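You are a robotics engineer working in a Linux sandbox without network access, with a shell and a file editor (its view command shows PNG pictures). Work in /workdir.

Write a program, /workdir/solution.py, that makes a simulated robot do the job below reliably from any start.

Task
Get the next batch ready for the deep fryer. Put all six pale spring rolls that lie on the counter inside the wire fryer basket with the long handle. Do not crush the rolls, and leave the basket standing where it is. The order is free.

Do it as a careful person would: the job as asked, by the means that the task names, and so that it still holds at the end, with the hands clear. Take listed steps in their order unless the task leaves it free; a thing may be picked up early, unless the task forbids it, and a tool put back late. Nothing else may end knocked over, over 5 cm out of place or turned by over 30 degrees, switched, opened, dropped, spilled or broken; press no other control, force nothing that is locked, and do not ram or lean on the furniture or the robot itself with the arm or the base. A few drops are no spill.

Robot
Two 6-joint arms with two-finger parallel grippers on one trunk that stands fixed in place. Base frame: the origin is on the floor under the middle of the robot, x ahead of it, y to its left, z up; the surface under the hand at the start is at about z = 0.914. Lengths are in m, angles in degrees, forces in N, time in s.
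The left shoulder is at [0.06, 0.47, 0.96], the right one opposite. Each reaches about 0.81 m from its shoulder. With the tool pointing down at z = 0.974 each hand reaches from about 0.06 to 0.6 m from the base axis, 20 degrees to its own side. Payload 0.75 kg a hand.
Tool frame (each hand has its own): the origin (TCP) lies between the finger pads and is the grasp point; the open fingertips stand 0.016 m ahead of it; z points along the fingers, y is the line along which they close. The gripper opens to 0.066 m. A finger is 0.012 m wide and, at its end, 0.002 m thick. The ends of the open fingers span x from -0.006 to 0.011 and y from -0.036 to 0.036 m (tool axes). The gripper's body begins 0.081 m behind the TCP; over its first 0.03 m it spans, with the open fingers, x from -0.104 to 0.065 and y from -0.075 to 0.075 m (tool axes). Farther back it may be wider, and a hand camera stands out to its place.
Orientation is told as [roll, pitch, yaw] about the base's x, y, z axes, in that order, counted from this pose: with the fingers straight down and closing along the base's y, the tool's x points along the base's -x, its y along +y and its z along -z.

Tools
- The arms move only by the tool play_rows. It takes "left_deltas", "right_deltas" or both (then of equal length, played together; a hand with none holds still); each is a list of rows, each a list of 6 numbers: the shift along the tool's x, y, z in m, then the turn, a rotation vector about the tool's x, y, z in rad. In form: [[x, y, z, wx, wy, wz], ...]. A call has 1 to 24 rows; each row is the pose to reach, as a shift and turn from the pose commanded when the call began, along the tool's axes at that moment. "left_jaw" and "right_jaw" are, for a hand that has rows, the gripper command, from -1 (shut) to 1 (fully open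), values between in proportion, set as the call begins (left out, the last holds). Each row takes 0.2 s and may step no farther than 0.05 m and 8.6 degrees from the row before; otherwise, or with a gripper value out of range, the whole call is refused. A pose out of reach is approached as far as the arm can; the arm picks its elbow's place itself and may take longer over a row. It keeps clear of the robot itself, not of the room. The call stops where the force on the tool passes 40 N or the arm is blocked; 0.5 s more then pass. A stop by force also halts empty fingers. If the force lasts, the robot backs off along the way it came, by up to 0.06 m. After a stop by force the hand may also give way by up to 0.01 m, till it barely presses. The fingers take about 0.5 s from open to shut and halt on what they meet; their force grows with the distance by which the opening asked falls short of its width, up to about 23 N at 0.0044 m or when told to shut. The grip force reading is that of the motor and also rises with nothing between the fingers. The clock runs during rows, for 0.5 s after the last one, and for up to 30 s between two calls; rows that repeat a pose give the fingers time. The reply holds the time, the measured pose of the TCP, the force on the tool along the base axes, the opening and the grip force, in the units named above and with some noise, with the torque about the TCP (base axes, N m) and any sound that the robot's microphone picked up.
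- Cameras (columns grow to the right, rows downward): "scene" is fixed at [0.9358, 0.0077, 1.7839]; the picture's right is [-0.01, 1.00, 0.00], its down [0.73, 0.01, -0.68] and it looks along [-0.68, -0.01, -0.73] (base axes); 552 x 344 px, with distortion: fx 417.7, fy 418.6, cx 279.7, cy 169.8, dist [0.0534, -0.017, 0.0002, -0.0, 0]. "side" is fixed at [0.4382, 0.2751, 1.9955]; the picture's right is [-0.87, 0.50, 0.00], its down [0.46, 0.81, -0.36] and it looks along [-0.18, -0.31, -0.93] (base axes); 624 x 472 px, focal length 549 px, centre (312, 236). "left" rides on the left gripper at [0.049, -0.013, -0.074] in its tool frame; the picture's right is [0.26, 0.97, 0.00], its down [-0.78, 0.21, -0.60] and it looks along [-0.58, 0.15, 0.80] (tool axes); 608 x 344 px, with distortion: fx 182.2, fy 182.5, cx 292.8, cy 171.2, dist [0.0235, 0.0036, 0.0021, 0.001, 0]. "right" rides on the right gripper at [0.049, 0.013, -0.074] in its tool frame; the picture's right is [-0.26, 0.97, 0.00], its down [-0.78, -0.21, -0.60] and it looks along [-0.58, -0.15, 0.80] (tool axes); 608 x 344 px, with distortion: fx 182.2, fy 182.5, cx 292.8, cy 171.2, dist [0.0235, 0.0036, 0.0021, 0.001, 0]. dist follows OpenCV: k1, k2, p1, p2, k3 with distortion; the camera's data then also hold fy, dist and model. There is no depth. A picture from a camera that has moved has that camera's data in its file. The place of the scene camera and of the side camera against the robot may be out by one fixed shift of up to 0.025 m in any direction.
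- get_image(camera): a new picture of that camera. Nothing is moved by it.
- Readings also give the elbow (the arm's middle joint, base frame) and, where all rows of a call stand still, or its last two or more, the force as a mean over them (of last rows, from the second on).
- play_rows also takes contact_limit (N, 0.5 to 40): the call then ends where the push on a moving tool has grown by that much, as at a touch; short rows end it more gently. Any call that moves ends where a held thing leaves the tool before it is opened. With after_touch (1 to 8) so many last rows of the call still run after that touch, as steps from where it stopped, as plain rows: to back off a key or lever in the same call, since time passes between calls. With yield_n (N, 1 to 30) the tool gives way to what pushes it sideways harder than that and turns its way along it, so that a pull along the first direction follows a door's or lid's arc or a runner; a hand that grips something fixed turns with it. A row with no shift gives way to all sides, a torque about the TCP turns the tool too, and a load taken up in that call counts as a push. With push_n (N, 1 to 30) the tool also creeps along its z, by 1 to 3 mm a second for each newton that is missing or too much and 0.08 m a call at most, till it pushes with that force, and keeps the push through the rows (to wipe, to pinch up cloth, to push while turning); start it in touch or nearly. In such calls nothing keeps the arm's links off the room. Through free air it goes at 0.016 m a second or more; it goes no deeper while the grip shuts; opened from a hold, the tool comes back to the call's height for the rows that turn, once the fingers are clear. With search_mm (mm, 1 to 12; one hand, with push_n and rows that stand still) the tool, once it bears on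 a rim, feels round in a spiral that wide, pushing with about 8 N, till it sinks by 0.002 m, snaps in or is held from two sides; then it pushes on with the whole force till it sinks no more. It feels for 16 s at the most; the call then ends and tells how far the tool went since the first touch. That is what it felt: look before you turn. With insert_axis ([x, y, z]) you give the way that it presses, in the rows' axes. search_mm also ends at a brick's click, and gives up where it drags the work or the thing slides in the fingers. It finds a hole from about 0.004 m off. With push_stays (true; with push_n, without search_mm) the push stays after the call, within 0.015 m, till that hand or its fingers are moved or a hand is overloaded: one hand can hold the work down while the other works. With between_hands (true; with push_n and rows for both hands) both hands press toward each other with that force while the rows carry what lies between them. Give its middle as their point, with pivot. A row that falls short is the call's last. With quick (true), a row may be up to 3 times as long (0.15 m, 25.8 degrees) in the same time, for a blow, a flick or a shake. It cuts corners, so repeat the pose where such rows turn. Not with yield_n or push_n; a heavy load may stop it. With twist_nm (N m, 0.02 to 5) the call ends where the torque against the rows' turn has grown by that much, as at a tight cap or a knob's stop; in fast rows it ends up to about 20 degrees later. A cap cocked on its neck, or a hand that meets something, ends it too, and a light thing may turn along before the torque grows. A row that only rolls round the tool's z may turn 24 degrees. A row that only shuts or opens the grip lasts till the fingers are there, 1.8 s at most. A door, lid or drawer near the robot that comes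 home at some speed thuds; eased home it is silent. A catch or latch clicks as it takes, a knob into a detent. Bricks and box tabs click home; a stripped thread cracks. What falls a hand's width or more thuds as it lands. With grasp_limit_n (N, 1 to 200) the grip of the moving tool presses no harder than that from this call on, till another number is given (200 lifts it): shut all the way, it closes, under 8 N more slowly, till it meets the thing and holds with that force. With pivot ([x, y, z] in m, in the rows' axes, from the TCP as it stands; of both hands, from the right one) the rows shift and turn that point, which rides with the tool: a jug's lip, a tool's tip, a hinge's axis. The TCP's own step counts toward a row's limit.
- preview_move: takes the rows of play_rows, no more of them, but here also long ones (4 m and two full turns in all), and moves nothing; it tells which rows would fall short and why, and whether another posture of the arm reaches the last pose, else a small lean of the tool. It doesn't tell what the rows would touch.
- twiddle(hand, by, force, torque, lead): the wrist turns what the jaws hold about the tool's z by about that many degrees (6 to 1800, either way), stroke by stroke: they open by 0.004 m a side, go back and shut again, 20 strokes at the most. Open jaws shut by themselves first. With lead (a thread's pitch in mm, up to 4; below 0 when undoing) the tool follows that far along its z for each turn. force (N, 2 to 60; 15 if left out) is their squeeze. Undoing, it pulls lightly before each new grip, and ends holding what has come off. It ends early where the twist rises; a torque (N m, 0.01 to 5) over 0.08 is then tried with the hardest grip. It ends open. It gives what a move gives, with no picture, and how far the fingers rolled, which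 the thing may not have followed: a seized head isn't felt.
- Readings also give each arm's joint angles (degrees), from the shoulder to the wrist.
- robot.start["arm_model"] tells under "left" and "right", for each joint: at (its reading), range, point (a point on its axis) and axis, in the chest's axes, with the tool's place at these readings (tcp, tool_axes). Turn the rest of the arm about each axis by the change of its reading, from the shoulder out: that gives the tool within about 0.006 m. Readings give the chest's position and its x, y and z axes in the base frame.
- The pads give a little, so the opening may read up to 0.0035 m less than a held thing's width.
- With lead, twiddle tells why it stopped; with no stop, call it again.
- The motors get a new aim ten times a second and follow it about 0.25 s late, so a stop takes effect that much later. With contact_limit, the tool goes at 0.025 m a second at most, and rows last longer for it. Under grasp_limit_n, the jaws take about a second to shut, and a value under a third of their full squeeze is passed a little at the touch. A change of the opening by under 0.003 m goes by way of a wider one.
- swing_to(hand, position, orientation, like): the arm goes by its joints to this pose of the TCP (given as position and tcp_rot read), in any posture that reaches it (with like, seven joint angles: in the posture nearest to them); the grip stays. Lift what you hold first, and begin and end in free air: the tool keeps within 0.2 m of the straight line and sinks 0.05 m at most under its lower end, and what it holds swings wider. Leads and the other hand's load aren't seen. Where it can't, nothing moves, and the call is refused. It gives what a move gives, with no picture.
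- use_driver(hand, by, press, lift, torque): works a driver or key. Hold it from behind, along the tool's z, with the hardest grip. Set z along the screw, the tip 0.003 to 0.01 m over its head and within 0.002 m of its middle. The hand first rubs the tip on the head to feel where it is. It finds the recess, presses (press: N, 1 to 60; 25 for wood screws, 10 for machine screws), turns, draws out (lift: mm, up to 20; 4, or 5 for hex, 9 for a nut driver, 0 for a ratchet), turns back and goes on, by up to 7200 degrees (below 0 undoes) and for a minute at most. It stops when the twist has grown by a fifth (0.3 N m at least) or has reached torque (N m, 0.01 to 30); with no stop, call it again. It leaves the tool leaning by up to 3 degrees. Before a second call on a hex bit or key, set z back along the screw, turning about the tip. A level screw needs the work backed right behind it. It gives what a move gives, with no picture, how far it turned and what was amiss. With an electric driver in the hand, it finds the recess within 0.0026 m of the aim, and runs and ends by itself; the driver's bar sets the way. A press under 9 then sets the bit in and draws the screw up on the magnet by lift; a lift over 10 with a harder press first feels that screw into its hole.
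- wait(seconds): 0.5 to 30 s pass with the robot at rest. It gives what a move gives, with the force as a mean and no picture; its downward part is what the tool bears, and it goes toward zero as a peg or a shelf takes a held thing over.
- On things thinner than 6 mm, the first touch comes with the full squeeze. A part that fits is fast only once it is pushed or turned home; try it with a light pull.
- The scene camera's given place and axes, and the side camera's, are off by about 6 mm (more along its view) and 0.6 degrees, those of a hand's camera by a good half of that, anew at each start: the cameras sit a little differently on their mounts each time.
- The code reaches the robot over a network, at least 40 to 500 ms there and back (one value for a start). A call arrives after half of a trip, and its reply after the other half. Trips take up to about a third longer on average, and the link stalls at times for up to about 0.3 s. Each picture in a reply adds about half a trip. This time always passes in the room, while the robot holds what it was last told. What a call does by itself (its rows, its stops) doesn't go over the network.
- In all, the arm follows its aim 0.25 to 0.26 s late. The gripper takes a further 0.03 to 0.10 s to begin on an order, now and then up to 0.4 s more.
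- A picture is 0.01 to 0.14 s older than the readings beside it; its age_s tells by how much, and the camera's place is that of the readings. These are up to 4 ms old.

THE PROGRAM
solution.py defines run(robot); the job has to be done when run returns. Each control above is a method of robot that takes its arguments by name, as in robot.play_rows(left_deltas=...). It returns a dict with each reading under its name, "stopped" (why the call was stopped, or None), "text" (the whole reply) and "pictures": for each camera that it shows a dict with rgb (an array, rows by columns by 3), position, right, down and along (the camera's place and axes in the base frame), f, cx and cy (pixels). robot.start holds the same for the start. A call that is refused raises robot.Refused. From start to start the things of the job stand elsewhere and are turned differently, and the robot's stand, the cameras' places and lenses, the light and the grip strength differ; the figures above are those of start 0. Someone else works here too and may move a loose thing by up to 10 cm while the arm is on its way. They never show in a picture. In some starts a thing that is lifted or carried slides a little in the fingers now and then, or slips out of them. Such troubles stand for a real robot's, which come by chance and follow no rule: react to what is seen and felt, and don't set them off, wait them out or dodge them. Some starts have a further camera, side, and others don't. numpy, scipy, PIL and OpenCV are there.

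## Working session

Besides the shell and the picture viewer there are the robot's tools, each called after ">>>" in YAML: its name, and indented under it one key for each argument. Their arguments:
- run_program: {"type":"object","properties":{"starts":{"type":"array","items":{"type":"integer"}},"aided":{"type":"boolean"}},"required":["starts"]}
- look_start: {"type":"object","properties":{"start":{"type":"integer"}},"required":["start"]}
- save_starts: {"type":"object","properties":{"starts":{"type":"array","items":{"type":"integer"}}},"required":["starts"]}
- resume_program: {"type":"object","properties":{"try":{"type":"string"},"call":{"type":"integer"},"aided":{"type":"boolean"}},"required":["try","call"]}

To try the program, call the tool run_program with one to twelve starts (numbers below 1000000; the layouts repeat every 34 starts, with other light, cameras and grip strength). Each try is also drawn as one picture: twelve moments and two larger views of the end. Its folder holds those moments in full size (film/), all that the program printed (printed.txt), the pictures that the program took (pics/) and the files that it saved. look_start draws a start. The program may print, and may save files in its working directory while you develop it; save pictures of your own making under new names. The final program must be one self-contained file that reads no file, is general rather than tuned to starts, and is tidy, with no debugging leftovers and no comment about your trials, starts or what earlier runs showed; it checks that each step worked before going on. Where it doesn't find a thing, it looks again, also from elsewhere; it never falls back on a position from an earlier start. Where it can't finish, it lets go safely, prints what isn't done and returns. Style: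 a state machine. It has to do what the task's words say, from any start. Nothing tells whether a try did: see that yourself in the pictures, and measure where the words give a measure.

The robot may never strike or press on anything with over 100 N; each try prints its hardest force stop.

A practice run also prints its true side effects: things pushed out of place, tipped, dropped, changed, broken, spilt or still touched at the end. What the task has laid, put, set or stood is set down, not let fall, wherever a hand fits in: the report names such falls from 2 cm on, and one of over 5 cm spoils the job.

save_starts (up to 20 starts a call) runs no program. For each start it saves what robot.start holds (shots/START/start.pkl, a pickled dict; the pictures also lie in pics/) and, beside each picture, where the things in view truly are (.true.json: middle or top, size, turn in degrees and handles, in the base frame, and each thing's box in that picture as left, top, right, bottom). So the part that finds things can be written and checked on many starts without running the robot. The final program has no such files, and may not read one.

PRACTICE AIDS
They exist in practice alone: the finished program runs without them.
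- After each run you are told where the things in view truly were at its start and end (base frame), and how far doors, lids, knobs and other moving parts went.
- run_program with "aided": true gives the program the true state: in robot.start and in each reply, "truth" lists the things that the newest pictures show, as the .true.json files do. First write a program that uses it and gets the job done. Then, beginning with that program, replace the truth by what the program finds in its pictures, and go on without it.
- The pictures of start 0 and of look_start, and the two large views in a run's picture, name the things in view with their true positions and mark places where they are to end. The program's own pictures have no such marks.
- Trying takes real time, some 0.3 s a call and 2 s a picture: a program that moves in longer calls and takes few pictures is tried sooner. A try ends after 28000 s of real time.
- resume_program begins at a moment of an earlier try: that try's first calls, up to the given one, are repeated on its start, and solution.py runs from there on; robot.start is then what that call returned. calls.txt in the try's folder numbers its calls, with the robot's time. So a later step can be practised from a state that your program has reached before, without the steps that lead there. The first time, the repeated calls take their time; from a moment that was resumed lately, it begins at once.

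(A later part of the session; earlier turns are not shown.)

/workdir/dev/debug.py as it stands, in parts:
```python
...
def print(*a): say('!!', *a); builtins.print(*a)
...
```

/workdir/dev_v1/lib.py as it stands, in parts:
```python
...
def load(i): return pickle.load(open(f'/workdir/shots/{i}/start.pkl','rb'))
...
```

```bash
cd /workdir; cat dev/main.py; cat dev/build.py
```

```text
from arm import *
from enum import Enum, auto

ROLL_COUNT = 6
MAX_CHOICES, MAX_STOPS, MAX_SETBACKS, MAX_CALIBRATIONS = 30, 15, 4, 4
BASKET_SHARE = 0.38
COUNTER_PLACES = plane(np.arange(0.15, 0.85, 0.006), np.arange(-0.65, 0.65, 0.006), ROLL_Z).reshape(-1, 3)
PATCH = plane([-0.08, 0, 0.08], [-0.07, 0, 0.07], 0.0).reshape(-1, 3)


class State(Enum):
    FIND_BASKET = auto()
    CALIBRATE = auto()
    CHOOSE = auto()
    SEARCH = auto()
    APPROACH = auto()
    GRASP = auto()
    CARRY = auto()
    SET_DOWN = auto()
    INSPECT = auto()
    RECOVER = auto()
    FINISH = auto()
    DONE = auto()


class Job:
    """The state machine: each state is the method of its name, and returns the next state."""

    def __init__(self, robot):
        self.robot, self.rng = robot, np.random.default_rng(0)
        self.arms = [Arm(robot, side) for side in SHOULDER]
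        self.cameras = [FixedCamera(robot, name, self.rng) for name in robot.start["pictures"] if name not in SHOULDER]
        self.clutter, self.waiting, self.laid, self.setbacks = Clutter(), [], [], []
        self.basket = self.arm = self.roll = self.way = self.place = self.goal = self.lying = None
        self.calibrated, self.calibrations, self.choices, self.stops = False, 0, 0, 0

    def run(self):
        state = State.FIND_BASKET
        while state is not State.DONE and self.stops < MAX_STOPS + 3:
            try:
                state = getattr(self, state.name.lower())()
            except (Stopped, self.robot.Refused) as reason:
                print(f"{state.name} was cut short: {reason}")
                if state in (State.APPROACH, State.GRASP):
                    self.setbacks.append(self.roll)
                self.stops += 1
                state = State.RECOVER if self.stops < MAX_STOPS else State.FINISH
        self.report()

    def report(self):
        if not self.calibrated:
            print("Not done: the basket could not be located, so no roll was put in it.")
        elif len(self.laid) < ROLL_COUNT:
            print(f"Not done: only {len(self.laid)} of {ROLL_COUNT} rolls are known to be in the basket.")
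            for roll in self.waiting:
                print(f"A roll seems to lie at {roll.centre.round(3)}.")
        else:
            print(f"Done: {ROLL_COUNT} rolls are in the basket.")

    # Seeing

    def note(self, view):
        """Bring the list of waiting rolls up to date with a view; returns the rolls that it shows."""
        signs = view.signs(view.basket_outline(self.basket))
        ray = view.position - COUNTER_PLACES
        places = COUNTER_PLACES[(np.linalg.norm(ray[:, :2], axis=1) < 1.8 * ray[:, 2]) & (ray @ view.axes[2] < 0)]
        found = [roll for roll in find_rolls(view, signs, places, ROLL_Z, self.rng) if roll.score > 0.55]
        self.waiting = found + [
            old for old in self.waiting if all(old.distance(roll.centre) > 0.022 for roll in found)
            and roll_fit(view, signs, np.array([[*old.centre[:2], old.heading]]), ROLL_Z)[0][0] > -0.6]
        return found

    def note_close(self, arm, view):
        """As note, for a hand camera, which also shows what else lies about."""
        self.clutter.add(view, np.maximum(view.basket_outline(self.basket), arm.fingers()))
        return self.note(view)

    def look_at(self, arm, points):
        """Bring a hand camera over these points and take a picture."""
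        self.use(arm)
        choices = arm.viewpoints(points, self.rng)[:25]
        arm.travel(choices[np.abs(choices - arm.joints).max(1).argmin()], self.basket)
        return arm.look()

    def basket_moved(self):
        """Check the basket's place with the fixed cameras; if it has been moved, follow it."""
        cameras = [camera for camera in self.cameras if camera.share > BASKET_SHARE]
        old, new = self.basket, next(filter(None, (camera.locate(self.basket) for camera in cameras)), None)
        if cameras and not new:
            raise Stopped("the basket is out of sight")
        if not new or np.linalg.norm(new.world(PATCH) - old.world(PATCH), axis=1).max() < 0.005:
            return False
        self.basket = new
        self.laid = [Roll(new.world(old.local(roll.centre)), roll.heading + new.heading - old.heading) for roll in self.laid]
        return True

    def sight_roll(self):
        """Look for the chosen roll with the hand camera, near where it was; None if it is not there."""
        for roll in self.note_close(self.arm, self.arm.look()):
            if self.roll.distance(roll.centre) < 0.022:
                return Roll(roll.centre, self.roll.heading + (roll.heading - self.roll.heading + 90) % 180 - 90, roll.score)
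        return None

    # Deciding

    def use(self, arm):
        """Make this the working arm; the other waits at its home."""
        if self.arm not in (None, arm):
            self.arm.travel(self.arm.home, self.basket)
        self.arm = arm

    def arms_by_distance(self, point):
        return sorted(self.arms, key=lambda arm: np.linalg.norm(point - SHOULDER[arm.side]))

    def failures(self, roll):
        return sum(other.distance(roll.centre) < 0.015 for other in self.setbacks)

    def candidates(self):
        """The waiting rolls that are worth a try: the clearest ones, as many as are missing, and any beyond doubt."""
        rolls = sorted((roll for roll in self.waiting if self.failures(roll) < MAX_SETBACKS), key=lambda roll: -roll.score)
        return [roll for rank, roll in enumerate(rolls) if rank < ROLL_COUNT - len(self.laid) or roll.score > 0.72]

    def grasp_planner(self, arm):
        others = [other for other in self.waiting if other.distance(self.roll.centre) > 0.015]
        return GraspPlanner(arm.model, self.roll, self.basket, self.clutter.crowding(others))

    # States

    def find_basket(self):
        """Search the fixed cameras' pictures for the basket, and then the hand cameras'."""
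        if self.calibrations >= MAX_CALIBRATIONS:
            return State.FINISH
        self.calibrations += 1
        self.use(None)
        sightings = [search_basket(camera.look(), self.rng) for camera in self.cameras]
        good = [sighting for sighting in sightings if sighting.share > BASKET_SHARE]
        for arm, share in [(arm, share) for arm in self.arms for share in (0.0, 0.5)]:
            if not good:
                view = self.look_at(arm, 1.5 * PATCH + [0.45, share * SHOULDER[arm.side][1], COUNTER_Z])
                good = [sighting for sighting in [search_basket(view, self.rng)] if sighting.share > BASKET_SHARE]
        if not good:
            return State.FIND_BASKET
        best = max(good, key=lambda sighting: sighting.found).basket
        good = [sighting for sighting in good if np.linalg.norm(sighting.origin - best.origin) < 0.08]
        self.basket = Basket(*np.mean([sighting.origin[:2] for sighting in good], 0), best.heading)
        for camera, sighting in zip(self.cameras, sightings):
            if sighting in good:
                camera.register(sighting, self.basket)
        return State.CALIBRATE

    def calibrate(self):
        """Look at the basket from several poses of each arm: that tells its place and the arms' errors."""
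        sightings, guess = [], self.basket
        basket, enough = guess, True
        for arm in self.arms_by_distance(guess.origin):
            self.use(arm)
            choices, visited = arm.viewpoints(guess.world(WIRE_ENDS[WIRE_KIND < 3].mean(1)), self.rng), [arm.home]
            taken = 0
            while taken < 5 and len(visited) < 10:
                novelty = np.linalg.norm((choices[:, None] - visited) / [12, 20, 30, 35, 30, 90], axis=2).min(1)
                visited.append(choices[novelty.argmax()])
                arm.travel(visited[-1], basket)
                view = arm.look()
                arm.brightest = np.maximum(arm.brightest, view.shade)
                sighting = Sighting(view, basket, arm.pose()[0], *((3, 0.015) if taken < 2 else (1.5, 0.008)), self.rng, 5)
                if sighting.share > 0.45:
                    sightings.append((arm, sighting))
                    basket, misfits = fit_arms(self.arms, sightings, guess)
                    if max(misfits) > 2.5 and taken >= 2:
                        del sightings[int(np.argmax(misfits))]
                        basket, misfits = fit_arms(self.arms, sightings, guess)
                taken = sum(owner is arm for owner, _ in sightings)
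            enough &= taken >= 4
        if self.basket_moved() or not enough:
            return State.FIND_BASKET
        self.basket, self.calibrated = basket, True
        for camera in self.cameras:
            camera.register(Sighting(camera.look(), basket, basket.origin, 0.6, 0.015, self.rng, 5), basket)
        for arm, sighting in sightings:
            sighting.view.position, sighting.view.axes = arm.camera(sighting.view.joints, arm.model)
            self.note_close(arm, sighting.view)
        return State.CHOOSE

    def choose(self):
        """Pick the next roll, the arm for it, and the place in the basket."""
        self.choices += 1
        if self.choices > MAX_CHOICES:
            return State.FINISH
        self.basket_moved()
        for camera in self.cameras:
            self.note(camera.look())
        if not self.candidates():
            return State.SEARCH

        def urgency(roll):
            reach = np.linalg.norm(self.basket.origin - SHOULDER[self.arms_by_distance(roll.centre)[0].side])
            return -self.failures(roll), reach, self.basket.gap(roll.centre + SPINE[:, None] * roll.along).min()

        self.roll, plans = max(self.candidates(), key=urgency), []
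        for arm in self.arms_by_distance(self.roll.centre):
            if not plans or (plans[0][1] > 0.05 and self.failures(self.roll) < MAX_SETBACKS):
                planner = SetDownPlanner(arm.model, self.basket, self.laid)
                plans.append((*planner.with_grasp(self.grasp_planner(arm), self.rng), arm))
        self.place, _, arm = min(plans, key=lambda plan: plan[1])
        self.use(arm)
        return State.APPROACH

    def search(self):
        """No roll is in sight: look again with the arms out of the way, and if one is missing, from close by."""
        self.use(None)
        for camera in self.cameras:
            self.note(camera.look())
        for u, v in ((-0.17, 0), (0, 0.2), (0.2, 0.15), (0, 0.4), (0, -0.2), (0.2, -0.15), (0, -0.4)):
            if not self.candidates() and len(self.laid) < ROLL_COUNT:
                patch = self.basket.world(PATCH + [u, v, 0])
                arm = self.arms_by_distance(patch.mean(0))[0]
                self.note_close(arm, self.look_at(arm, patch))
        return State.CHOOSE if self.candidates() else State.FINISH

    def approach(self):
        """Bring the open hand over the roll, until its camera shows the roll lined up with the fingers."""
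        arm, ends = self.arm, (0, 1)
        for attempt in range(4):
            planner = self.grasp_planner(arm)
            self.way = planner.best([self.place[6:]], ends)[0][0]
            ends = [self.way[0]]
            position, frame = planner.pose(self.way)
            stand_off = position - STAND_OFF * frame[:, 2]
            here, axes = arm.pose()
            if attempt and np.linalg.norm(stand_off - here) < 0.025 and np.trace(axes.T @ frame) > 2.95:
                return State.CHOOSE if self.basket_moved() else State.GRASP
            arm.travel(arm.model.joints(stand_off, frame)[0], self.basket)
            roll = self.sight_roll()
            if not roll:
                break
            self.roll = roll
        self.setbacks.append(self.roll)
        return State.CHOOSE

    def grasp(self):
        """Go down round the roll, close gently on it, and lift it."""
        arm = self.arm
        position, frame = self.grasp_planner(arm).pose(self.way)
        if self.way[2] < 0.06:
            arm.jaw(self.way[2])
        arm.straight(position - 0.055 * frame[:, 2], frame)
        arm.straight(position - 0.03 * frame[:, 2], frame)
        roll = self.sight_roll()
        if roll and self.roll.distance(roll.centre + [[-0.025], [0.025]] * roll.along).max() < 0.006:
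            arm.straight(position - 0.012 * frame[:, 2], frame, 0.012)
            arm.straight(position, frame, 0.008, learn=False)
            arm.close()
            if HELD_WIDTHS[0] < arm.width < HELD_WIDTHS[1]:
                here, axes = arm.pose()
                along = grip_frame(self.roll.heading + 180 * self.way[0], 0, 0, 0)[1]
                arm.held = Held(arm, (self.roll.centre - here) @ axes, along @ axes)
                self.waiting = [other for other in self.waiting if other.distance(self.roll.centre) > 0.015]
            else:
                arm.jaw(self.way[2])
        arm.straight(position - 0.06 * frame[:, 2], frame)
        if arm.held:
            return State.CARRY
        arm.jaw(FULL_OPENING)
        self.setbacks.append(self.roll)
        return State.CHOOSE

    def carry(self):
        """Bring the roll over its place, until it has stayed still in the fingers and the basket on the counter."""
        arm = self.arm
        for _ in range(4):
            x, z, pitch = arm.held.at
            planner = SetDownPlanner(arm.model, self.basket, self.laid, np.array([x, 0, z]))
            self.place = planner.with_hold([pitch, 0], self.place, self.rng)
            position, frame, centre, _ = (values[0] for values in planner.pose(self.place[None]))
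            self.lying = Roll(centre - UP * planner.judge(self.place[None])[2][0], self.place[2] + self.basket.heading)
            self.goal = arm.model.joints(position, frame)[0]
            arm.travel(self.goal + arm.headroom(self.goal[None], self.basket)[0] * RAISE, self.basket)
            if arm.width < HELD_WIDTHS[0]:
                raise Stopped("the roll has slipped out")
            slid = arm.held.follow(self.rng)
            if not self.basket_moved() and slid < 0.006:
                break
        return State.SET_DOWN

    def set_down(self):
        """Lower the roll to its place, open the fingers a little, and leave the basket the way they came."""
        arm, hover = self.arm, self.arm.joints
        for rise in (6.5, 3.8, 1.6):
            arm.follow([self.goal + min(rise, (self.goal - hover)[1]) * RAISE], 0.02)
        arm.follow([self.goal], 0.008, learn=False)
        arm.jaw(RELEASE_OPENING)
        arm.held = None
        self.laid.append(self.lying)
        arm.follow([arm.joints + 3 * RAISE], 0.015, learn=False)
        arm.follow([hover], 0.03)
        arm.jaw(FULL_OPENING)
        return State.INSPECT

    def inspect(self):
        """Look into the basket."""
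        self.look_at(self.arm, self.basket.world(PATCH * 1.1))
        return State.CHOOSE

    def recover(self):
        """After a move was cut short: rise clear of everything and see what the hand holds."""
        arm = self.arm
        if arm:
            arm.follow([arm.joints + (arm.headroom(arm.joints[None], self.basket)[0] + 1) * RAISE], 0.02)
        if not self.calibrated:
            return State.FIND_BASKET
        if not arm:
            return State.CHOOSE
        if arm.held and arm.width > HELD_WIDTHS[0]:
            arm.held.follow(self.rng)
            return State.CARRY
        arm.held = None
        arm.jaw(FULL_OPENING)
        return State.INSPECT

    def finish(self):
        """Put a roll that is still held back where it lay, and take the arm home."""
        arm = self.arm
        if arm and arm.held:
            position, frame = self.grasp_planner(arm).pose(self.way)
            arm.travel(arm.model.joints(position - STAND_OFF * frame[:, 2], frame)[0], self.basket)
            arm.straight(position + 0.004 * UP, frame, 0.01)
            arm.jaw(self.way[2])
            arm.held = None
            self.waiting.append(self.roll)
            arm.straight(position - STAND_OFF * frame[:, 2], frame)
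        self.use(None)
        return State.DONE


def run(robot):
    Job(robot).run()
import sys,re
parts=[open('/workdir/dev/%s.py'%n).read() for n in ('vision','plan','arm','main')]
imports=set(); body=[]
for p in parts:
    lines=p.split('\n'); keep=[]
    for l in lines:
        if re.match(r'(from|import) ',l):
            if not l.endswith('*'): imports.add(l)
        else: keep.append(l)
    body.append('\n'.join(keep).strip('\n'))
std=sorted(l for l in imports if 'enum' in l); rest=sorted((l for l in imports if l not in std),key=lambda l:(l.startswith('from'),l))
import os
doc=open('/workdir/dev/doc.txt').read() if os.path.exists('/workdir/dev/doc.txt') else ''
s=doc+'\n'.join(std)+'\n\n'+'\n'.join(rest)+'\n\n'+'\n\n\n'.join(body)+'\n'
if 'debug' in sys.argv: s+='\nVERBOSE=%s\n'%('v' in sys.argv)+open('/workdir/dev/debug.py').read()
for a in sys.argv[1:]:
    if a.endswith('.py'): s+='\n'+open(a).read()
open('/workdir/solution.py','w').write(s); compile(s,'solution.py','exec'); print(len(s.split('\n')),'lines')
```

```bash
cd /workdir; cat dev/debug.py; cat dev/rep.py; cat dev/t_close.py; cat dev/t_close2.py; cat dev/lib.py; cat dev/show.py; nproc; free -g
```

```text
# ---- debugging aid, appended to development builds only
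import pickle, time, builtins
np.set_printoptions(precision=1, suppress=True, linewidth=220)
LOG, MOVES, LINES = [], [], []
def say(*a): LINES.append(' '.join(str(x) for x in a))
def print(*a): say('!!', *a); builtins.print(*a)
class Spy:
    def __init__(s, robot): s.r = robot; s.start = robot.start; s.Refused = robot.Refused; s.truth = robot.start.get('truth', []); s.n = 0; s.state = ''; s.clock = 0; s.job = None
    def __getattr__(s, name):
        def call(**kw):
            r = getattr(s.r, name)(**kw); s.n += 1; s.clock = r.get('clock', s.clock)
            if r.get('truth'): s.truth = r['truth']
            j = s.job
            if name == 'get_image':
                c = kw['camera']; a = [a for a in j.arms if a.side == c]; f = [f for f in j.cameras if f.name == c]
                LOG.append(dict(n=s.n, state=s.state, cam=c, pic=r['pictures'][c], truth=r.get('truth'), basket=j.basket and (*j.basket.origin[:2], j.basket.heading),
                                errors=a[0].model.errors if a else None, width=a[0].width if a else None, fixed=f[0].pose if f else None,
                                held=a[0].held.at if a and a[0].held else None, laid=[(r.centre, r.heading) for r in j.laid]))
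            else:
                MOVES.append(dict(n=s.n, state=s.state, name=name, kw=kw, reply={k: v for k, v in r.items() if k not in ('pictures', 'truth')}))
                if r['stopped'] or 'thud' in r['text'] or 'sound' in r['text'].lower(): say('    call', s.n, 'stopped:', r['stopped'], [l for l in r['text'].split('\n') if 'ound' in l or 'thud' in l])
            return r
        return call
def wrap(cls, name, after):
    f = getattr(cls, name)
    def g(self, *a, **k):
        out = f(self, *a, **k); after(self, out, *a, **k); return out
    setattr(cls, name, g)
def true_rolls(spy): return [t for t in spy.truth if t['name'] == 'spring roll']
def versus(spy, roll):
    T = true_rolls(spy)
    if not T: return ''
    t = min(T, key=lambda t: np.linalg.norm(t['centre'] - roll.centre)); d = (t['centre'] - roll.centre) * 1e3
    return 'al %.0f ac %.0f z %.0f yaw %.0f tilt %s' % (d @ roll.along, d @ np.cross(UP, roll.along), d[2], (t['yaw'] - roll.heading + 90) % 180 - 90, t.get('tilt'))
def after_follow(arm, out, path, step=0.04, learn=True):
    if VERBOSE or (not learn and step < 0.01):
        e = (arm.pose()[0] - arm.model.pose(np.array(path)[-1])[0]) * 1e3
        say('      follow', arm.robot.n, 'err mm', e, 'F %.0f' % np.linalg.norm(arm.reply[arm.side + '_contact_force']))
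wrap(Arm, 'follow', after_follow)
wrap(Arm, 'close', lambda arm, out: say('      close', arm.robot.n, '-> %.4f %.1f N' % (arm.width, arm.reply[arm.side + '_grasp_force'])))
wrap(Job, 'sight_roll', lambda j, r: say('    sight', j.robot.n, r and '%s %.0f score %.2f %s' % (r.centre[:2] * 1e3, r.heading, r.score, versus(j.robot, r))))
wrap(Job, 'basket_moved', lambda j, out: out and say('    BASKET MOVED', j.basket.origin[:2] * 1e3, '%.1f' % j.basket.heading))
def after_held(h, out, rng):
    T = true_rolls(h.arm.robot); p, R = h.arm.pose(); t = T and min(T, key=lambda t: np.linalg.norm(t['centre'] - p))
    say('    held', h.arm.robot.n, h.at * [1e3, 1e3, 1], 'slid %.1f match %.2f w %.4f' % (out * 1e3, h.match, h.arm.width), t and ('true %s' % ((t['centre'] - p) @ R * 1e3)))
wrap(Held, 'follow', after_held)
_fit = fit_arms
def fit_arms(arms, sightings, guess):
    b, m = _fit(arms, sightings, guess); fit_arms.last = m
    if VERBOSE: say('    cal', sightings[-1][0].side, '%.2f' % sightings[-1][1].share, b.origin[:2] * 1e3, '%.1f' % b.heading, np.array(m))
    return b, m
UNITS = [1e3, 1e3, 1, 1, 1, 1e3, 1, 1e3]
def tell(j, name, out):
    spy = j.robot
    if name == 'calibrate':
        say('    basket', j.basket.origin[:2] * 1e3, '%.1f' % j.basket.heading, [(t['top'], t['yaw'] - 90) for t in spy.truth if t['name'] == 'fryer basket' and 'top' in t][:1], 'misfit', np.array(getattr(fit_arms, 'last', [])), 'shares', [round(c.share, 2) for c in j.cameras])
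        for a in j.arms: say('    ', a.side, a.model.errors * np.r_[[1] * 6, [1e3] * 6, [57.3] * 3])
    if name in ('choose', 'search'):
        say('    waiting', ['%.0f,%.0f,%.0f(%.2f)' % (*r.centre[:2] * 1e3, r.heading, r.score) for r in j.waiting])
        if j.laid: say('    laid', [versus(spy, r) for r in j.laid])
    if out is State.APPROACH:
        c = [a[0] for a in SetDownPlanner(j.arm.model, j.basket, j.laid).judge(j.place[None])]
        say('    plan', j.arm.side, j.roll.centre[:2] * 1e3, j.place * UNITS, 'cost,gap,fall,strain', np.array(c) * 1e3)
    if out is State.SET_DOWN:
        x, z, _ = j.arm.held.at
        c = [a[0] for a in SetDownPlanner(j.arm.model, j.basket, j.laid, np.array([x, 0, z])).judge(j.place[None])]
        say('    place', j.place * UNITS, 'cost,gap,fall,strain', np.array(c) * 1e3)
    if out is State.GRASP: say('    way', j.way * [1, 1, 1e3, 1e3, 1, 1e3], 'cost,gap', np.array([a[0] for a in j.grasp_planner(j.arm).judge(j.way[None])]) * 1e3)
def instrument(name):
    f = getattr(Job, name)
    def g(self):
        self.robot.state = name; self.robot.job = self
        say('%s  (call %d, t=%.0f)' % (name.upper(), self.robot.n, self.robot.clock))
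        out = f(self); tell(self, name, out); return out
    setattr(Job, name, g)
for st in State:
    if hasattr(Job, st.name.lower()): instrument(st.name.lower())
def run(robot):
    t = time.time(); c = time.process_time()
    try: Job(Spy(robot)).run()
    finally:
        say('real %.0f s, cpu %.0f s' % (time.time() - t, time.process_time() - c))
        open('trace.txt', 'w').write('\n'.join(LINES) + '\n')
        pickle.dump(dict(log=LOG, moves=MOVES, start=robot.start), open('log.pkl', 'wb'))
# replay helpers: rebuild arms/views from a run's log.pkl
import sys; sys.path.insert(0,'/workdir/dev')
from lib import *
from arm import *
np.set_printoptions(precision=1,suppress=True,linewidth=200)
class Fake:
    def __init__(s,start): s.start=start
    def get_image(s,camera): return dict(pictures={camera:s.pic})
def entries(run):
    D=pickle.load(open(run+'/log.pkl','rb')); f=Fake(D['start']); arms={s:Arm(f,s) for s in SHOULDER}
    for e in D['log']:
        a=arms.get(e['cam'])
        def view(e=e,a=a):
            if a:
                a.model=Kinematics(a.side,a.home,e['errors']); a.width=e['width']; f.pic=e['pic']; return a.look()
            v=View(e['pic'])
            if e['fixed']: v.position,v.axes=e['fixed'][:2]
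            return v
        yield e,a,view
def true_rolls(e): return [t for t in (e['truth'] or []) if t['name']=='spring roll']
from rep import *
import time, os
rng=np.random.default_rng(0)
def dataset():
    out=[]
    for run in ['010_start0','011_start0','012_start2','012_start6','012_start25']:
        for e,a,view in entries('runs/'+run):
            if a and e['state'] in('grasp','approach') and true_rolls(e) and not(run[:3]=='011' and e['n']>220) and not (run[:3]=='010' and 150<e['n']<290):
                v=view(); p,R=a.model.pose(v.joints)
                t=min(true_rolls(e),key=lambda t:np.linalg.norm(np.array(t['centre'])-p-R[:,2]*.05))
                rgb=e['pic']['rgb']; log=np.log(blur(rgb.astype(np.float32),.7)+4); v.red=log[...,0]-log[...,1]
                v.red=v.red-np.median(v.red[(np.abs(v.light)<.25)&(np.abs(v.yellow)<.04)])
                out.append((run[:3]+':%d'%e['n'],v,Basket(*e['basket']),a.fingers(),Roll(t['centre'],t['yaw']),e['state'],rgb))
    return out
def body(L,W,H,z0=0):
    a=np.linspace(0,2*np.pi,12,endpoint=False)
    ring=np.column_stack([0*a,np.cos(a)*W/2,np.sin(a)*H/2])
    return np.vstack([ring*k+[s*(L/2-d),0,0] for s in(-1,1) for k,d in((1,.006),(.7,0))])+[0,0,z0]
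def fit(v,signs,roll,B):
    def gain(x):
        return cv2.sumElems(v.outline(B@turn('z',x[2]).T+[x[0],x[1],ROLL_Z])*signs)[0]
    x=np.array([*roll.centre[:2],roll.heading]); best=gain(x)
    for size in np.geomspace(1,.12,400):
        y=x+rng.normal(size=3)*[.007,.007,8]*size; g=gain(y)
        if g>best: x,best=y,g
    return x
if __name__=='__main__':
    D=dataset(); print(len(D))
    # pixel statistics
    X=[];Y=[]
    for name,v,b,f,t,st,rgb in D:
        T=lambda B:v.outline(B@turn('z',t.heading).T+t.centre)
        ok=(v.open*(1-f)*(1-v.basket_outline(b)))>0
        inner=(T(body(.088,.018,.016))>0)&ok; ring=(T(body(.125,.055,.035))>0)&(T(body(.108,.036,.028))==0)&ok
        F=np.dstack([v.yellow,v.light,v.red])
        for m,y in((inner,1),(ring,0)):
            s=F[m]; s=s[rng.integers(len(s),size=400)]; X.append(s); Y+=[y]*400
    X=np.vstack(X);Y=np.array(Y)
    ims=[]
    for j,rng_ in((1,(-1.4,.3)),(2,(-.15,.5))):
        im=np.zeros((170,210,3))
        for y,c in((0,0),(1,2)):
            h=np.histogram2d(X[Y==y,j],X[Y==y,0],bins=(170,210),range=(rng_,(-.15,.9)))[0]; im[...,c]=np.log1p(h)/np.log1p(40)*255
        im=cv2.resize(np.clip(im[::-1],0,255).astype(np.uint8),None,fx=4,fy=4,interpolation=0)
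        for t in np.arange(-.1,.9,.1): u=int((t+.15)/1.05*840); im[:,u,1]=90; cv2.putText(im,'%.1f'%t,(u,675),0,.4,(0,255,0))
        for t in np.arange(-1.4,.5,.1):
            if rng_[0]<t<rng_[1]: u=int((rng_[1]-t)/(rng_[1]-rng_[0])*679); im[u,:,1]=90; cv2.putText(im,'%.1f'%t,(0,u),0,.4,(0,255,0))
        ims.append(im)
    cv2.imwrite('dev/c.png',np.hstack(ims))
from t_close import *
D=dataset()
def signs_of(v,b,f,mode):
    if mode==0: p=v.pastry
    else: p=ramp(v.yellow+.13*np.clip(v.light,-.5,.3),.025,.06)*ramp(blur(v.yellow,1.2),.52,.42)*ramp(v.light,-1,-.7)*ramp(v.red-.55*v.yellow,.07,.04)
    return ((2*p-1)*v.open*(1-np.maximum(v.basket_outline(b),f))).astype(np.float32)
for mode,shape in [(0,(.098,.028,.024)),(1,(.098,.028,.024)),(1,(.1,.026,.024)),(1,(.096,.026,.024)),(1,(.098,.028,.024,.002)),(1,(.098,.025,.022,.002))]:
    B=body(*shape); E=[]; t0=time.time()
    for name,v,b,f,t,st,rgb in D[::1]:
        s=signs_of(v,b,f,mode); x=fit(v,s,Roll(t.centre+[*rng.normal(size=2)*.005,0],t.heading+rng.normal()*4),B)
        m=v.outline(B@turn('z',x[2]).T+[x[0],x[1],ROLL_Z]); big=v.outline((B*[1.2,1.7,1.7])@turn('z',x[2]).T+[x[0],x[1],ROLL_Z])-m
        al=t.along*np.sign(t.along@(t.centre-v.position))   # away from camera
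        d=np.r_[x[:2]-t.centre[:2],0]
        E.append((d@al*1e3,d@np.cross(UP,al)*1e3,x[2]-t.heading,(m*s).sum()/(m*np.abs(s)).sum(),(big*s).sum()/(big*np.abs(s)).sum(),(m*s).sum()/m.sum()))
    E=np.array(E); np.set_printoptions(precision=2)
    print(mode,shape,'mean',E.mean(0),'std',E.std(0)[:3],'min',E.min(0),'max',E.max(0),'%.2fs'%((time.time()-t0)/len(D)))
import pickle, json, glob, numpy as np, cv2
from scipy.spatial.transform import Rotation as Rot
def load(i): return pickle.load(open(f'/workdir/shots/{i}/start.pkl','rb'))
def truth(i):
    th={}
    for f in glob.glob(f'/workdir/shots/{i}/pics/*.true.json'):
        for t in json.load(open(f))['things']:
            th[(t['name'],tuple(t.get('centre',t.get('top',[]))))]=t
    return list(th.values())
def proj(p,P,dR=None,dt=None):
    R=np.array([p['right'],p['down'],p['along']],float); c=np.array(p['position'],float)
    if dR is not None: R=R@dR.T
    if dt is not None: c=c+dt
    q=(np.asarray(P,float)-c)@R.T
    x=q[...,0]/q[...,2]; y=q[...,1]/q[...,2]
    d=p.get('dist',[0]*5); r2=x*x+y*y; k=1+d[0]*r2+d[1]*r2*r2+d[4]*r2**3
    xd=x*k+2*d[2]*x*y+d[3]*(r2+2*x*x); yd=y*k+d[2]*(r2+2*y*y)+2*d[3]*x*y
    return np.stack([p['f']*xd+p['cx'],p.get('fy',p['f'])*yd+p['cy']],-1)
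def crop(p,box,k):
    im=p['rgb'][box[1]:box[3],box[0]:box[2],::-1]
    return cv2.resize(im,None,fx=k,fy=k,interpolation=cv2.INTER_CUBIC)
def basket_T(i):
    b=[t for t in truth(i) if t['name']=='fryer basket' and 'top' in t][0]
    a=np.radians(b['yaw']-90); R=np.array([[np.cos(a),-np.sin(a),0],[np.sin(a),np.cos(a),0],[0,0,1]])
    return R,np.array([b['top'][0],b['top'][1],0.914])
def basket_lines():
    L=[]
    C=[(1,1),(1,-1),(-1,-1),(-1,1),(1,1)]
    for a,b in zip(C,C[1:]):
        for z in (0.105,0.002): L.append(([a[0]*.112,a[1]*.087,z],[b[0]*.112,b[1]*.087,z]))
        L.append(([a[0]*.112,a[1]*.087,0],[a[0]*.112,a[1]*.087,.105]))
    L.append(([.21,0,.152],[.32,0,.154]))
    return np.array(L)
def draw_lines(im,p,L,R,t,col=(0,255,0),k=1,**kw):
    for a,b in L:
        P=(a+(b-a)*np.linspace(0,1,12)[:,None])@R.T+t
        if ((P-p['position'])@p['along']).min()<0.02: continue
        uv=(proj(p,P,**kw)+.5)*k-.5
        if np.abs(uv).max()<5000: cv2.polylines(im,[np.round(uv*8).astype(np.int32)],False,col,1,cv2.LINE_AA,3)
def tile(ims,cols):
    h=max(i.shape[0] for i in ims);w=max(i.shape[1] for i in ims)
    S=np.zeros((-(-len(ims)//cols)*h,cols*w,3),np.uint8)
    for k,im in enumerate(ims): S[k//cols*h:k//cols*h+im.shape[0],k%cols*w:k%cols*w+im.shape[1]]=im
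    return S
import sys; sys.path.insert(0,'dev')
from lib import *
L=pickle.load(open(sys.argv[1]+'/log.pkl','rb'))['log']
cols=int(sys.argv[2]); sel=sys.argv[3:]
ims=[]
for e in L:
    if str(e['n']) in sel or (e['state'] in sel and e['cam'] in ('left','right')) or e['state']+':'+e['cam'] in sel:
        im=e['pic']['rgb'][:,:,::-1].copy(); cv2.putText(im,'%d %s %s'%(e['n'],e['state'],e['cam']),(5,im.shape[0]-8),0,.55,(0,255,255)); ims.append(im)
cv2.imwrite('dev/c.png',tile(ims[:12],cols))
2
               total        used        free      shared  buff/cache   available
Mem:               3           0           3           0           0           3
Swap:              0           0           0
```

```bash
cd /workdir; cat dev/t_dry.py; cat dev/t_feas.py; cat dev/t_rolls2.py; python3 -c "
import json
d=json.load(open('shots/25/pics/000_scene.true.json')) if __import__('os').path.exists('shots/25/pics/000_scene.true.json') else None
print(d)
"; ls shots/25 shots/25/pics; ls runs/012_start25
```

```text
import sys; sys.path.insert(0,'dev')
from lib import *
from main import *
class R:
    class Refused(Exception): pass
    def __init__(s,i): s.start=load(i)
    def get_image(s,camera): return s.start
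r=R(int(sys.argv[1])); j=Job(r); print(j.find_basket(), j.basket.origin, j.basket.heading, [c.share for c in j.cameras], j.basket_moved())
j.arm=j.arms[0]; j.use=lambda a:None
import time; t=time.time(); print(j.choose(),j.place,len(j.waiting),time.time()-t)
import sys,time; sys.path.insert(0,'dev')
from lib import *
from plan import *
rng=np.random.default_rng(0)
def feas(side,Rb,tb,N=400000,margin=0.010):
    u=rng.uniform(-.095,.095,N); v=rng.uniform(-.07,.07,N); hd=rng.uniform(-180,180,N); slope=rng.uniform(-20,20,N); tw=rng.uniform(-50,50,N)
    pitch=rng.uniform(-40,45,N); s=rng.uniform(-.028,.028,N); drop=rng.uniform(0,0.045,N)
    R,e=tool_frames(hd,slope,tw,pitch)
    c=np.stack([u,v,0.016+drop],-1)
    ends=np.abs(c[:,:2])+np.abs(e[:,:2])*0.045+0.016+0.006
    ok=(ends<HALF).all(1)&(drop>0.05*np.abs(e[:,2])-0.002)
    p=c-s[:,None]*e-R@PINCH
    q,reach=joints_of(side,p@Rb.T+tb,Rb@R)
    ok&=(reach<MAX_REACH)&(np.abs(q[:,5])<165)
    k=np.flatnonzero(ok); H=hand_points(side,0.042); g=np.zeros(len(k))
    for a in range(0,len(k),5000):
        kk=k[a:a+5000]; P=(H@R[kk].transpose(0,2,1).astype(np.float32))+p[kk,None].astype(np.float32)
        g[a:a+5000]=np.minimum(basket_gap(P).min(1),P[...,2].min(1)-0.004+margin)
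    k=k[g>margin]
    return np.c_[u,v,hd,slope,tw,pitch,s,drop][k]
ims=[]
for i in (0,18,19,16,33,25,4,15):
    Rb,tb=basket_T(i)
    for side in ('left','right'):
        F=feas(side,Rb,tb); im=np.full((260,210,3),255,np.uint8); k=1000
        cv2.rectangle(im,(105-87,140-112),(105+87,140+112),(0,0,0))
        for lo,hi,col in ((0.03,0.045,(200,200,255)),(0.018,0.03,(0,160,255)),(0.01,0.018,(0,200,0)),(0,0.01,(200,0,0))):
            for f in F[(F[:,7]>=lo)&(F[:,7]<hi)][:60]:
                d=np.array([np.sin(np.radians(f[2])),np.cos(np.radians(f[2]))])*45; c=np.array([105-f[1]*k,140-f[0]*k])
                cv2.line(im,tuple((c-d).astype(int)),tuple((c+d).astype(int)),col,1)
        D=np.linalg.norm((tb-SHOULDER[side])[:2])
        cv2.putText(im,'%d %s D%.3f min%.0f'%(i,side[0],D,F[:,7].min()*1000 if len(F) else 99),(5,15),0,.5,(0,0,0)); ims.append(im)
        G=F[np.argsort(F[:,7])[:30]]
        if len(G): print(i,side,'%.3f'%D,len(F),'median of best: slope,|twist|,pitch,s,drop',np.round(np.median(np.c_[G[:,3],np.abs(G[:,4]),G[:,5],G[:,6:]*1000],0)))
cv2.imwrite('dev/c.png',tile(ims,8))
from rep import *
import os
np.set_printoptions(precision=2)
rng=np.random.default_rng(0)
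P=plane(np.arange(0.15, 0.85, 0.006), np.arange(-0.65, 0.65, 0.006), ROLL_Z).reshape(-1, 3)
if not os.path.exists('dev/reg.pkl'):
    reg={}
    for i in range(34):
        R,t=basket_T(i); b=Basket(t[0],t[1],np.degrees(np.arctan2(R[1,0],R[0,0])))
        for c in('scene','side'):
            v=View(load(i)['pictures'][c]); s=search_basket(v,rng); f=FixedCamera(None,c,rng); f.register(s,b); reg[i,c]=(f.pose,(t[0],t[1],b.heading),s.share,grip_darkness(v,s.origin,s.basket.heading),grip_darkness(v,s.origin,s.basket.heading+180))
    pickle.dump(reg,open('dev/reg.pkl','wb'))
reg=pickle.load(open('dev/reg.pkl','rb'))
print('grip',np.sort([r[3] for r in reg.values()])[:12],'flip-grip',np.sort([r[4]-r[3] for r in reg.values()])[-6:],'share',np.sort([r[2] for r in reg.values()])[:8])
modes={'old':lambda v:v.pastry,
 'A':lambda v:ramp(v.yellow+.13*np.clip(v.light,-.5,.3),.025,.06)*ramp(blur(v.yellow,1.2),.52,.42)*ramp(v.light,-1,-.7)*ramp(v.red-.55*v.yellow,.07,.04),
 'B':lambda v:ramp(v.yellow+.13*np.clip(v.light,-.5,.3),.02,.07)*ramp(blur(v.yellow,1.2),.52,.42)*ramp(v.light,-1,-.6)*ramp(v.red-.45*v.yellow,.07,.03)}
V={k:View(load(k[0])['pictures'][k[1]]) for k in reg}
for name,f in modes.items():
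    good=[];bad=[];miss=[]
    for (i,c),(pose,b,*_) in reg.items():
        v=V[i,c]; v.position,v.axes=pose; b=Basket(*b); s=((2*f(v)-1)*v.open*(1-v.basket_outline(b))).astype(np.float32)
        ray=v.position-P; F=find_rolls(v,s,P[(np.linalg.norm(ray[:,:2],axis=1)<1.8*ray[:,2])],ROLL_Z,rng)
        T=[t for t in truth(i) if t['name']=='spring roll']; C=np.array([t['centre'] for t in T]); hit=set()
        for r in F:
            d=np.linalg.norm(C[:,:2]-r.centre[:2],axis=1)
            if d.min()<.025: good.append((r.score,d.min()*1e3)); hit.add(d.argmin())
            else: bad.append((round(r.score,2),i,c,r.centre[:2].round(2).tolist()))
        miss+=[(i,c)]*(6-len(hit))
    good=np.array(good); print(name,'true score pct',np.percentile(good[:,0],[0,2,5,10,50]),'err',np.percentile(good[:,1],[50,90,100]),'missed',len(miss),miss,'\n   false',sorted(bad)[::-1][:7])
{'time_s': 0.0, 'things': [{'name': 'spring roll', 'centre': [0.576, -0.416, 0.926], 'size': [0.093, 0.028, 0.023], 'yaw': -51.0, 'tilt': 0, 'foot_top_z': [0.914, 0.937], 'box': [394, 263, 438, 281]}, {'name': 'fryer basket', 'top': [0.495, -0.108, 0.918], 'size': [0.164, 0.214], 'yaw': 96.0}, {'name': 'spring roll', 'centre': [0.52, -0.28, 0.925], 'size': [0.101, 0.029, 0.023], 'yaw': -90.0, 'tilt': 1, 'foot_top_z': [0.914, 0.937], 'box': [339, 227, 375, 263]}, {'name': 'spring roll', 'centre': [0.421, -0.337, 0.926], 'size': [0.1, 0.03, 0.024], 'yaw': -137.0, 'tilt': 0, 'foot_top_z': [0.914, 0.938], 'box': [337, 266, 352, 304]}, {'name': 'spring roll', 'centre': [0.66, 0.126, 0.926], 'size': [0.098, 0.028, 0.023], 'yaw': 6.0, 'tilt': 2, 'foot_top_z': [0.913, 0.938], 'box': [276, 105, 305, 130]}, {'name': 'spring roll', 'centre': [0.534, 0.102, 0.926], 'size': [0.098, 0.032, 0.025], 'yaw': 114.0, 'tilt':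 0, 'foot_top_z': [0.914, 0.939], 'box': [245, 134, 280, 155]}, {'name': 'spring roll', 'centre': [0.411, 0.141, 0.927], 'size': [0.095, 0.032, 0.025], 'yaw': 112.0, 'tilt': 0, 'foot_top_z': [0.914, 0.939], 'box': [202, 149, 235, 171]}, {'name': 'tea towel', 'centre': [0.499, 0.36, 0.917], 'corners': [[0.596, 0.225, 0.915], [0.597, 0.498, 0.915], [0.407, 0.496, 0.916], [0.404, 0.222, 0.915]], 'top_z': 0.93, 'own_corners': [[0.404, 0.222, 0.915], [0.41, 0.221, 0.917], [0.41, 0.231, 0.918], [0.407, 0.233, 0.919]], 'lies_open': 0.26, 'box': [149, 61, 252, 145]}, {'name': 'trivet', 'centre': [0.54, 0.67, 0.923], 'size': [0.18, 0.18, 0.018], 'yaw': -90.0, 'tilt': 0, 'foot_top_z': [0.914, 0.932], 'box': [129, 20, 184, 59]}]}
shots/25:
pics
start.pkl

shots/25/pics:
000_left.json
000_left.png
000_left.true.json
000_right.json
000_right.png
000_right.true.json
000_scene.json
000_scene.png
000_scene.true.json
000_side.json
000_side.png
000_side.true.json
calls.txt
film
film.png
log.pkl
pics
printed.txt
solution.py
trace.txt
```

```bash
cd /workdir; cat runs/012_start25/trace.txt | cut -c1-220 | head -150
```

```text
FIND_BASKET  (call 0, t=0)
CALIBRATE  (call 2, t=0)
    basket [ 496.4 -106.6] 6.2 [([0.495, -0.108, 0.918], 6.0)] misfit [1.  1.2 0.5 0.9 0.3 0.5 0.9 0.3 0.2 0.6] shares [np.float64(0.42), np.float64(0.89)]
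     left [-0.3  0.8 -0.6  1.8 -0.2  1.8  0.3  2.5  2.1  3.7 -0.7 -2.4  0.  -0.   0.1]
     right [ 0.9 -0.5 -0.4 -2.5  0.8  0.7 -0.4 -2.4 -3.7  3.3  1.6 -2.4  0.1  0.1 -0. ]
CHOOSE  (call 31, t=68)
    waiting ['664,126,6(0.86)', '537,103,115(0.79)', '522,-275,89(0.70)', '418,139,112(0.75)', '427,-328,44(0.70)', '575,-412,128(0.72)']
    plan left [663.8 126. ] [-26.    9.6 -97.6  -0.1   5.4   8.8  39.1  27. ] cost,gap,fall,strain [127.9   2.9   8.9   0. ]
APPROACH  (call 34, t=68)
    sight 36 [657.8 128.4] 6 score 0.86 al 2 ac -3 z 0 yaw 0 tilt 2
    way [ 0.   0.  62.   0.  39.1 27. ] cost,gap [ 8.6 51.9]
GRASP  (call 37, t=77)
    sight 40 None
CHOOSE  (call 42, t=83)
    waiting ['659,126,6(0.81)', '522,-274,89(0.71)', '576,-413,129(0.74)', '427,-328,43(0.71)', '412,139,110(0.70)', '532,99,120(0.62)']
    plan right [411.6 138.7] [ 43.9  13.7  66.8   3.7 -13.1   3.   29.7   0.1] cost,gap,fall,strain [12.  18.   5.9  0. ]
APPROACH  (call 46, t=90)
    sight 48 [409.5 151.1] 110 score 0.74 al -10 ac 2 z 1 yaw 2 tilt 0
    way [  0.  -28.   40.    0.   29.7   0.1] cost,gap [39.3 23.6]
GRASP  (call 49, t=94)
    sight 53 [409.9 152.2] 113 score 0.69 al -11 ac 3 z 1 yaw -1 tilt 0
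      follow 55 err mm [0.7 0.2 0.8] F 37
      close 56 -> 0.0255 8.2 N
CARRY  (call 58, t=106)
    held 60 [ 4.  17.3 30.6] slid 1.0 match 0.75 w 0.0246 true [11.6 -0.4 11.9]
    place [ 43.8  13.3  67.7   2.4 -29.3   3.   29.9   0. ] cost,gap,fall,strain [10.9 18.5  4.9  0. ]
SET_DOWN  (call 61, t=109)
      follow 65 err mm [-1.2  0.3 -0.7] F 5
INSPECT  (call 69, t=123)
CHOOSE  (call 71, t=126)
    waiting ['664,126,6(0.87)', '522,-275,89(0.72)', '537,103,115(0.78)', '574,-410,128(0.73)', '426,-328,43(0.69)']
    laid ['al -12 ac 1 z 1 yaw 2 tilt 0']
    plan left [537.2 102.6] [ -20.8   52.4 -171.4    6.4   49.3    7.7   11.3   22.8] cost,gap,fall,strain [115.3   4.   12.8   0. ]
APPROACH  (call 75, t=132)
    sight 77 [534.3 102.1] 114 score 0.86 al 0 ac 0 z 0 yaw 0 tilt 0
    way [ 1.   0.  62.   0.  11.3 22.8] cost,gap [ 2.7 57.8]
GRASP  (call 78, t=135)
    sight 81 [535.1 101. ] 114 score 0.87 al 1 ac 1 z 0 yaw 0 tilt 0
      follow 83 err mm [-0.   1.2 -0.1] F 8
      close 84 -> 0.0270 4.1 N
CARRY  (call 86, t=147)
    held 88 [-20.3   9.6  11.1] slid 0.6 match 0.65 w 0.0264 true [-18.    0.6  10.1]
    place [ 19.6  54.7  -9.3  -9.8 -48.4   6.   11.1   0. ] cost,gap,fall,strain [118.    4.   14.1   0. ]
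SET_DOWN  (call 89, t=152)
    call 93 stopped: stopped in row 2 (left hand): the force on the tool passed its limit at 40 N (the readings are from after the stop); the commanded pose is now the measured one []
!! SET_DOWN was cut short: stopped in row 2 (left hand): the force on the tool passed its limit at 40 N (the readings are from after the stop); the commanded pose is now the measured one
RECOVER  (call 93, t=161)
    held 96 [-20.3   9.6  11.1] slid 0.0 match 0.25 w 0.0180 true [-17.4  -0.   10.5]
CARRY  (call 96, t=163)
    held 98 [-20.3   9.6  11.1] slid 0.0 match 0.28 w 0.0180 true [-18.1  -0.4  10.1]
    place [ 19.   54.9  -9.2 -10.8 -48.7   5.9  11.1   0. ] cost,gap,fall,strain [115.6   4.   12.9   0. ]
SET_DOWN  (call 99, t=168)
    call 102 stopped: stopped in row 7 (left hand): the force on the tool passed its limit at 40 N (the readings are from after the stop); the commanded pose is now the measured one []
!! SET_DOWN was cut short: stopped in row 7 (left hand): the force on the tool passed its limit at 40 N (the readings are from after the stop); the commanded pose is now the measured one
RECOVER  (call 102, t=176)
    held 105 [-20.3   9.6  11.1] slid 0.0 match 0.25 w 0.0180 true [-17.9  -0.4  11. ]
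CARRY  (call 105, t=178)
    held 107 [-20.3   9.6  11.1] slid 0.0 match 0.24 w 0.0180 true [-18.1   0.2  11.4]
    BASKET MOVED [ 500.7 -112.8] 6.4
    held 110 [-20.3   9.6  11.1] slid 0.0 match 0.26 w 0.0180 true [-18.1  -0.5  10.8]
    place [ 18.9  54.9  -9.2 -10.9 -48.6   5.9  11.1   0. ] cost,gap,fall,strain [115.5   4.   12.8   0. ]
SET_DOWN  (call 111, t=188)
    call 114 stopped: stopped in row 6 (left hand): the force on the tool passed its limit at 40 N (the readings are from after the stop); the commanded pose is now the measured one []
!! SET_DOWN was cut short: stopped in row 6 (left hand): the force on the tool passed its limit at 40 N (the readings are from after the stop); the commanded pose is now the measured one
RECOVER  (call 114, t=195)
    held 117 [-20.3   9.6  11.1] slid 0.0 match 0.30 w 0.0180 true [-17.9   0.1  10.8]
CARRY  (call 117, t=198)
    held 119 [-20.3   9.6  11.1] slid 0.0 match 0.24 w 0.0180 true [-17.7  -0.3  11.5]
    place [ 19.   54.8  -9.4 -10.9 -48.6   5.9  11.1   0. ] cost,gap,fall,strain [115.4   4.   12.8   0. ]
SET_DOWN  (call 120, t=202)
    call 123 stopped: stopped in row 6 (left hand): the force on the tool passed its limit at 40 N (the readings are from after the stop); the commanded pose is now the measured one []
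!! SET_DOWN was cut short: stopped in row 6 (left hand): the force on the tool passed its limit at 40 N (the readings are from after the stop); the commanded pose is now the measured one
RECOVER  (call 123, t=210)
    held 126 [-20.3   9.6  11.1] slid 0.0 match 0.19 w 0.0174 true [-17.7  -0.7  10.2]
CARRY  (call 126, t=213)
    held 128 [-20.3   9.6  11.1] slid 0.0 match 0.19 w 0.0174 true [-17.9  -0.9  11.4]
    BASKET MOVED [ 504.4 -117.5] 6.7
    held 131 [-20.3   9.6  11.1] slid 0.0 match 0.22 w 0.0174 true [-18.1  -0.2  11.1]
    place [ 18.9  54.7  -9.3 -10.7 -48.2   5.6  11.1   0. ] cost,gap,fall,strain [115.2   4.   12.7   0. ]
SET_DOWN  (call 132, t=222)
    call 135 stopped: stopped in row 6 (left hand): the force on the tool passed its limit at 40 N (the readings are from after the stop); the commanded pose is now the measured one []
!! SET_DOWN was cut short: stopped in row 6 (left hand): the force on the tool passed its limit at 40 N (the readings are from after the stop); the commanded pose is now the measured one
RECOVER  (call 135, t=229)
    held 138 [-20.3   9.6  11.1] slid 0.0 match 0.19 w 0.0171 true [-17.9  -0.7  10.9]
CARRY  (call 138, t=232)
    held 140 [-20.3   9.6  11.1] slid 0.0 match 0.22 w 0.0171 true [-17.3  -0.5  11.6]
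    BASKET MOVED [ 506.6 -121.7] 6.5
    held 143 [-20.3   9.6  11.1] slid 0.0 match 0.18 w 0.0171 true [-17.8  -0.7  10.5]
    place [ 11.6  54.8  -9.   -7.4 -48.9   3.2  11.1   0. ] cost,gap,fall,strain [113.6   4.   11.2   0. ]
SET_DOWN  (call 144, t=240)
    call 147 stopped: stopped in row 6 (left hand): the force on the tool passed its limit at 40 N (the readings are from after the stop); the commanded pose is now the measured one []
!! SET_DOWN was cut short: stopped in row 6 (left hand): the force on the tool passed its limit at 40 N (the readings are from after the stop); the commanded pose is now the measured one
RECOVER  (call 147, t=248)
    held 150 [-20.3   9.6  11.1] slid 0.0 match 0.21 w 0.0171 true [-17.4  -1.2  11. ]
CARRY  (call 150, t=251)
    held 152 [-20.3   9.6  11.1] slid 0.0 match 0.19 w 0.0171 true [-16.9  -0.8  11.3]
    place [ 11.7  54.8  -9.1  -7.4 -48.9   3.1  11.1   0. ] cost,gap,fall,strain [113.4   4.   11.1   0. ]
SET_DOWN  (call 153, t=255)
    call 156 stopped: stopped in row 6 (left hand): the force on the tool passed its limit at 40 N (the readings are from after the stop); the commanded pose is now the measured one []
!! SET_DOWN was cut short: stopped in row 6 (left hand): the force on the tool passed its limit at 40 N (the readings are from after the stop); the commanded pose is now the measured one
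RECOVER  (call 156, t=263)
    held 159 [-20.3   9.6  11.1] slid 0.0 match 0.20 w 0.0171 true [-17.8  -0.4  11.5]
CARRY  (call 159, t=266)
    held 161 [-20.3   9.6  11.1] slid 0.0 match 0.18 w 0.0171 true [-17.6  -0.8  11.1]
    BASKET MOVED [ 511.3 -123.9] 5.9
    held 164 [-20.3   9.6  11.1] slid 0.0 match 0.17 w 0.0171 true [-18.2  -0.4  10.7]
    place [ 11.7  54.8  -9.1  -7.4 -48.9   3.1  11.1   0. ] cost,gap,fall,strain [113.2   4.   11.1   0. ]
SET_DOWN  (call 165, t=275)
    call 168 stopped: stopped in row 6 (left hand): the force on the tool passed its limit at 40 N (the readings are from after the stop); the commanded pose is now the measured one []
!! SET_DOWN was cut short: stopped in row 6 (left hand): the force on the tool passed its limit at 40 N (the readings are from after the stop); the commanded pose is now the measured one
RECOVER  (call 168, t=282)
    held 171 [-20.3   9.6  11.1] slid 0.0 match 0.21 w 0.0171 true [-18.1  -0.8  11.8]
CARRY  (call 171, t=285)
    held 173 [-20.3   9.6  11.1] slid 0.0 match 0.20 w 0.0171 true [-17.8  -0.8  11.4]
    place [ 11.7  54.8  -9.1  -7.4 -48.9   3.1  11.1   0. ] cost,gap,fall,strain [113.2   4.   11.1   0. ]
SET_DOWN  (call 174, t=289)
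    call 178 stopped: stopped in row 18 (left hand): the force on the tool passed its limit at 40 N (the readings are from after the stop); the commanded pose is now the measured one []
!! SET_DOWN was cut short: stopped in row 18 (left hand): the force on the tool passed its limit at 40 N (the readings are from after the stop); the commanded pose is now the measured one
RECOVER  (call 178, t=302)
INSPECT  (call 181, t=306)
CHOOSE  (call 183, t=309)
    BASKET MOVED [ 513.9 -128.8] 5.7
    waiting ['664,126,6(0.87)', '576,-412,128(0.73)', '426,-328,43(0.70)', '521,-275,90(0.62)']
    laid ['al -11 ac -14 z 1 yaw -19 tilt 0']
    plan right [ 575.6 -412.2] [  1.5   6.4  90.    1.3  -9.5   3.   11.  -10.6] cost,gap,fall,strain [10.6 19.9  4.1  0. ]
APPROACH  (call 187, t=314)
    sight 189 [ 580.1 -417.4] 129 score 0.75 al 4 ac 2 z 0 yaw 0 tilt 0
    way [  1.    0.   62.    0.   11.  -10.6] cost,gap [  1.2 133. ]
GRASP  (call 190, t=317)
    sight 193 [ 576.4 -412.8] 128 score 0.73 al -2 ac 2 z 0 yaw 1 tilt 0
      follow 195 err mm [-0.6  0.9 -1.3] F 9
      close 196 -> 0.0237 4.0 N
CARRY  (call 198, t=329)
    held 201 [10.5  2.6 10.9] slid 0.2 match 0.70 w 0.0234 true [14.1 -0.4  2.4]
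    place [-4.6  6.3 90.   2.4 -2.6  3.  10.8  0. ] cost,gap,fall,strain [11.2 24.4  5.   0. ]
SET_DOWN  (call 202, t=337)
      follow 206 err mm [ 0.7  0.4 -1.3] F 28
INSPECT  (call 210, t=351)
CHOOSE  (call 212, t=353)
    waiting ['664,126,6(0.87)', '426,-328,43(0.69)', '521,-275,91(0.63)']
    laid ['al -11 ac -14 z 1 yaw -19 tilt 0', 'al -5 ac 0 z 0 yaw 0 tilt 1']
    plan right [ 426.2 -328.3] [ 40.5  10.  -90.   -0.8  23.3   3.    3.8  -7.5] cost,gap,fall,strain [15.4 20.9  7.5  0. ]
APPROACH  (call 215, t=353)
    sight 217 [ 424.3 -333.7] 43 score 0.81 al -5 ac -0 z 0 yaw -0 tilt 0
    way [ 0.   0.  62.   0.   3.8 -7.5] cost,gap [ 0.8 27.8]
GRASP  (call 218, t=360)
    sight 221 [ 424.5 -333.1] 43 score 0.84 al -5 ac -1 z 0 yaw 0 tilt 0
      follow 223 err mm [-0.9  1.  -1. ] F 7
      close 224 -> 0.0258 7.1 N
CARRY  (call 226, t=371)
```

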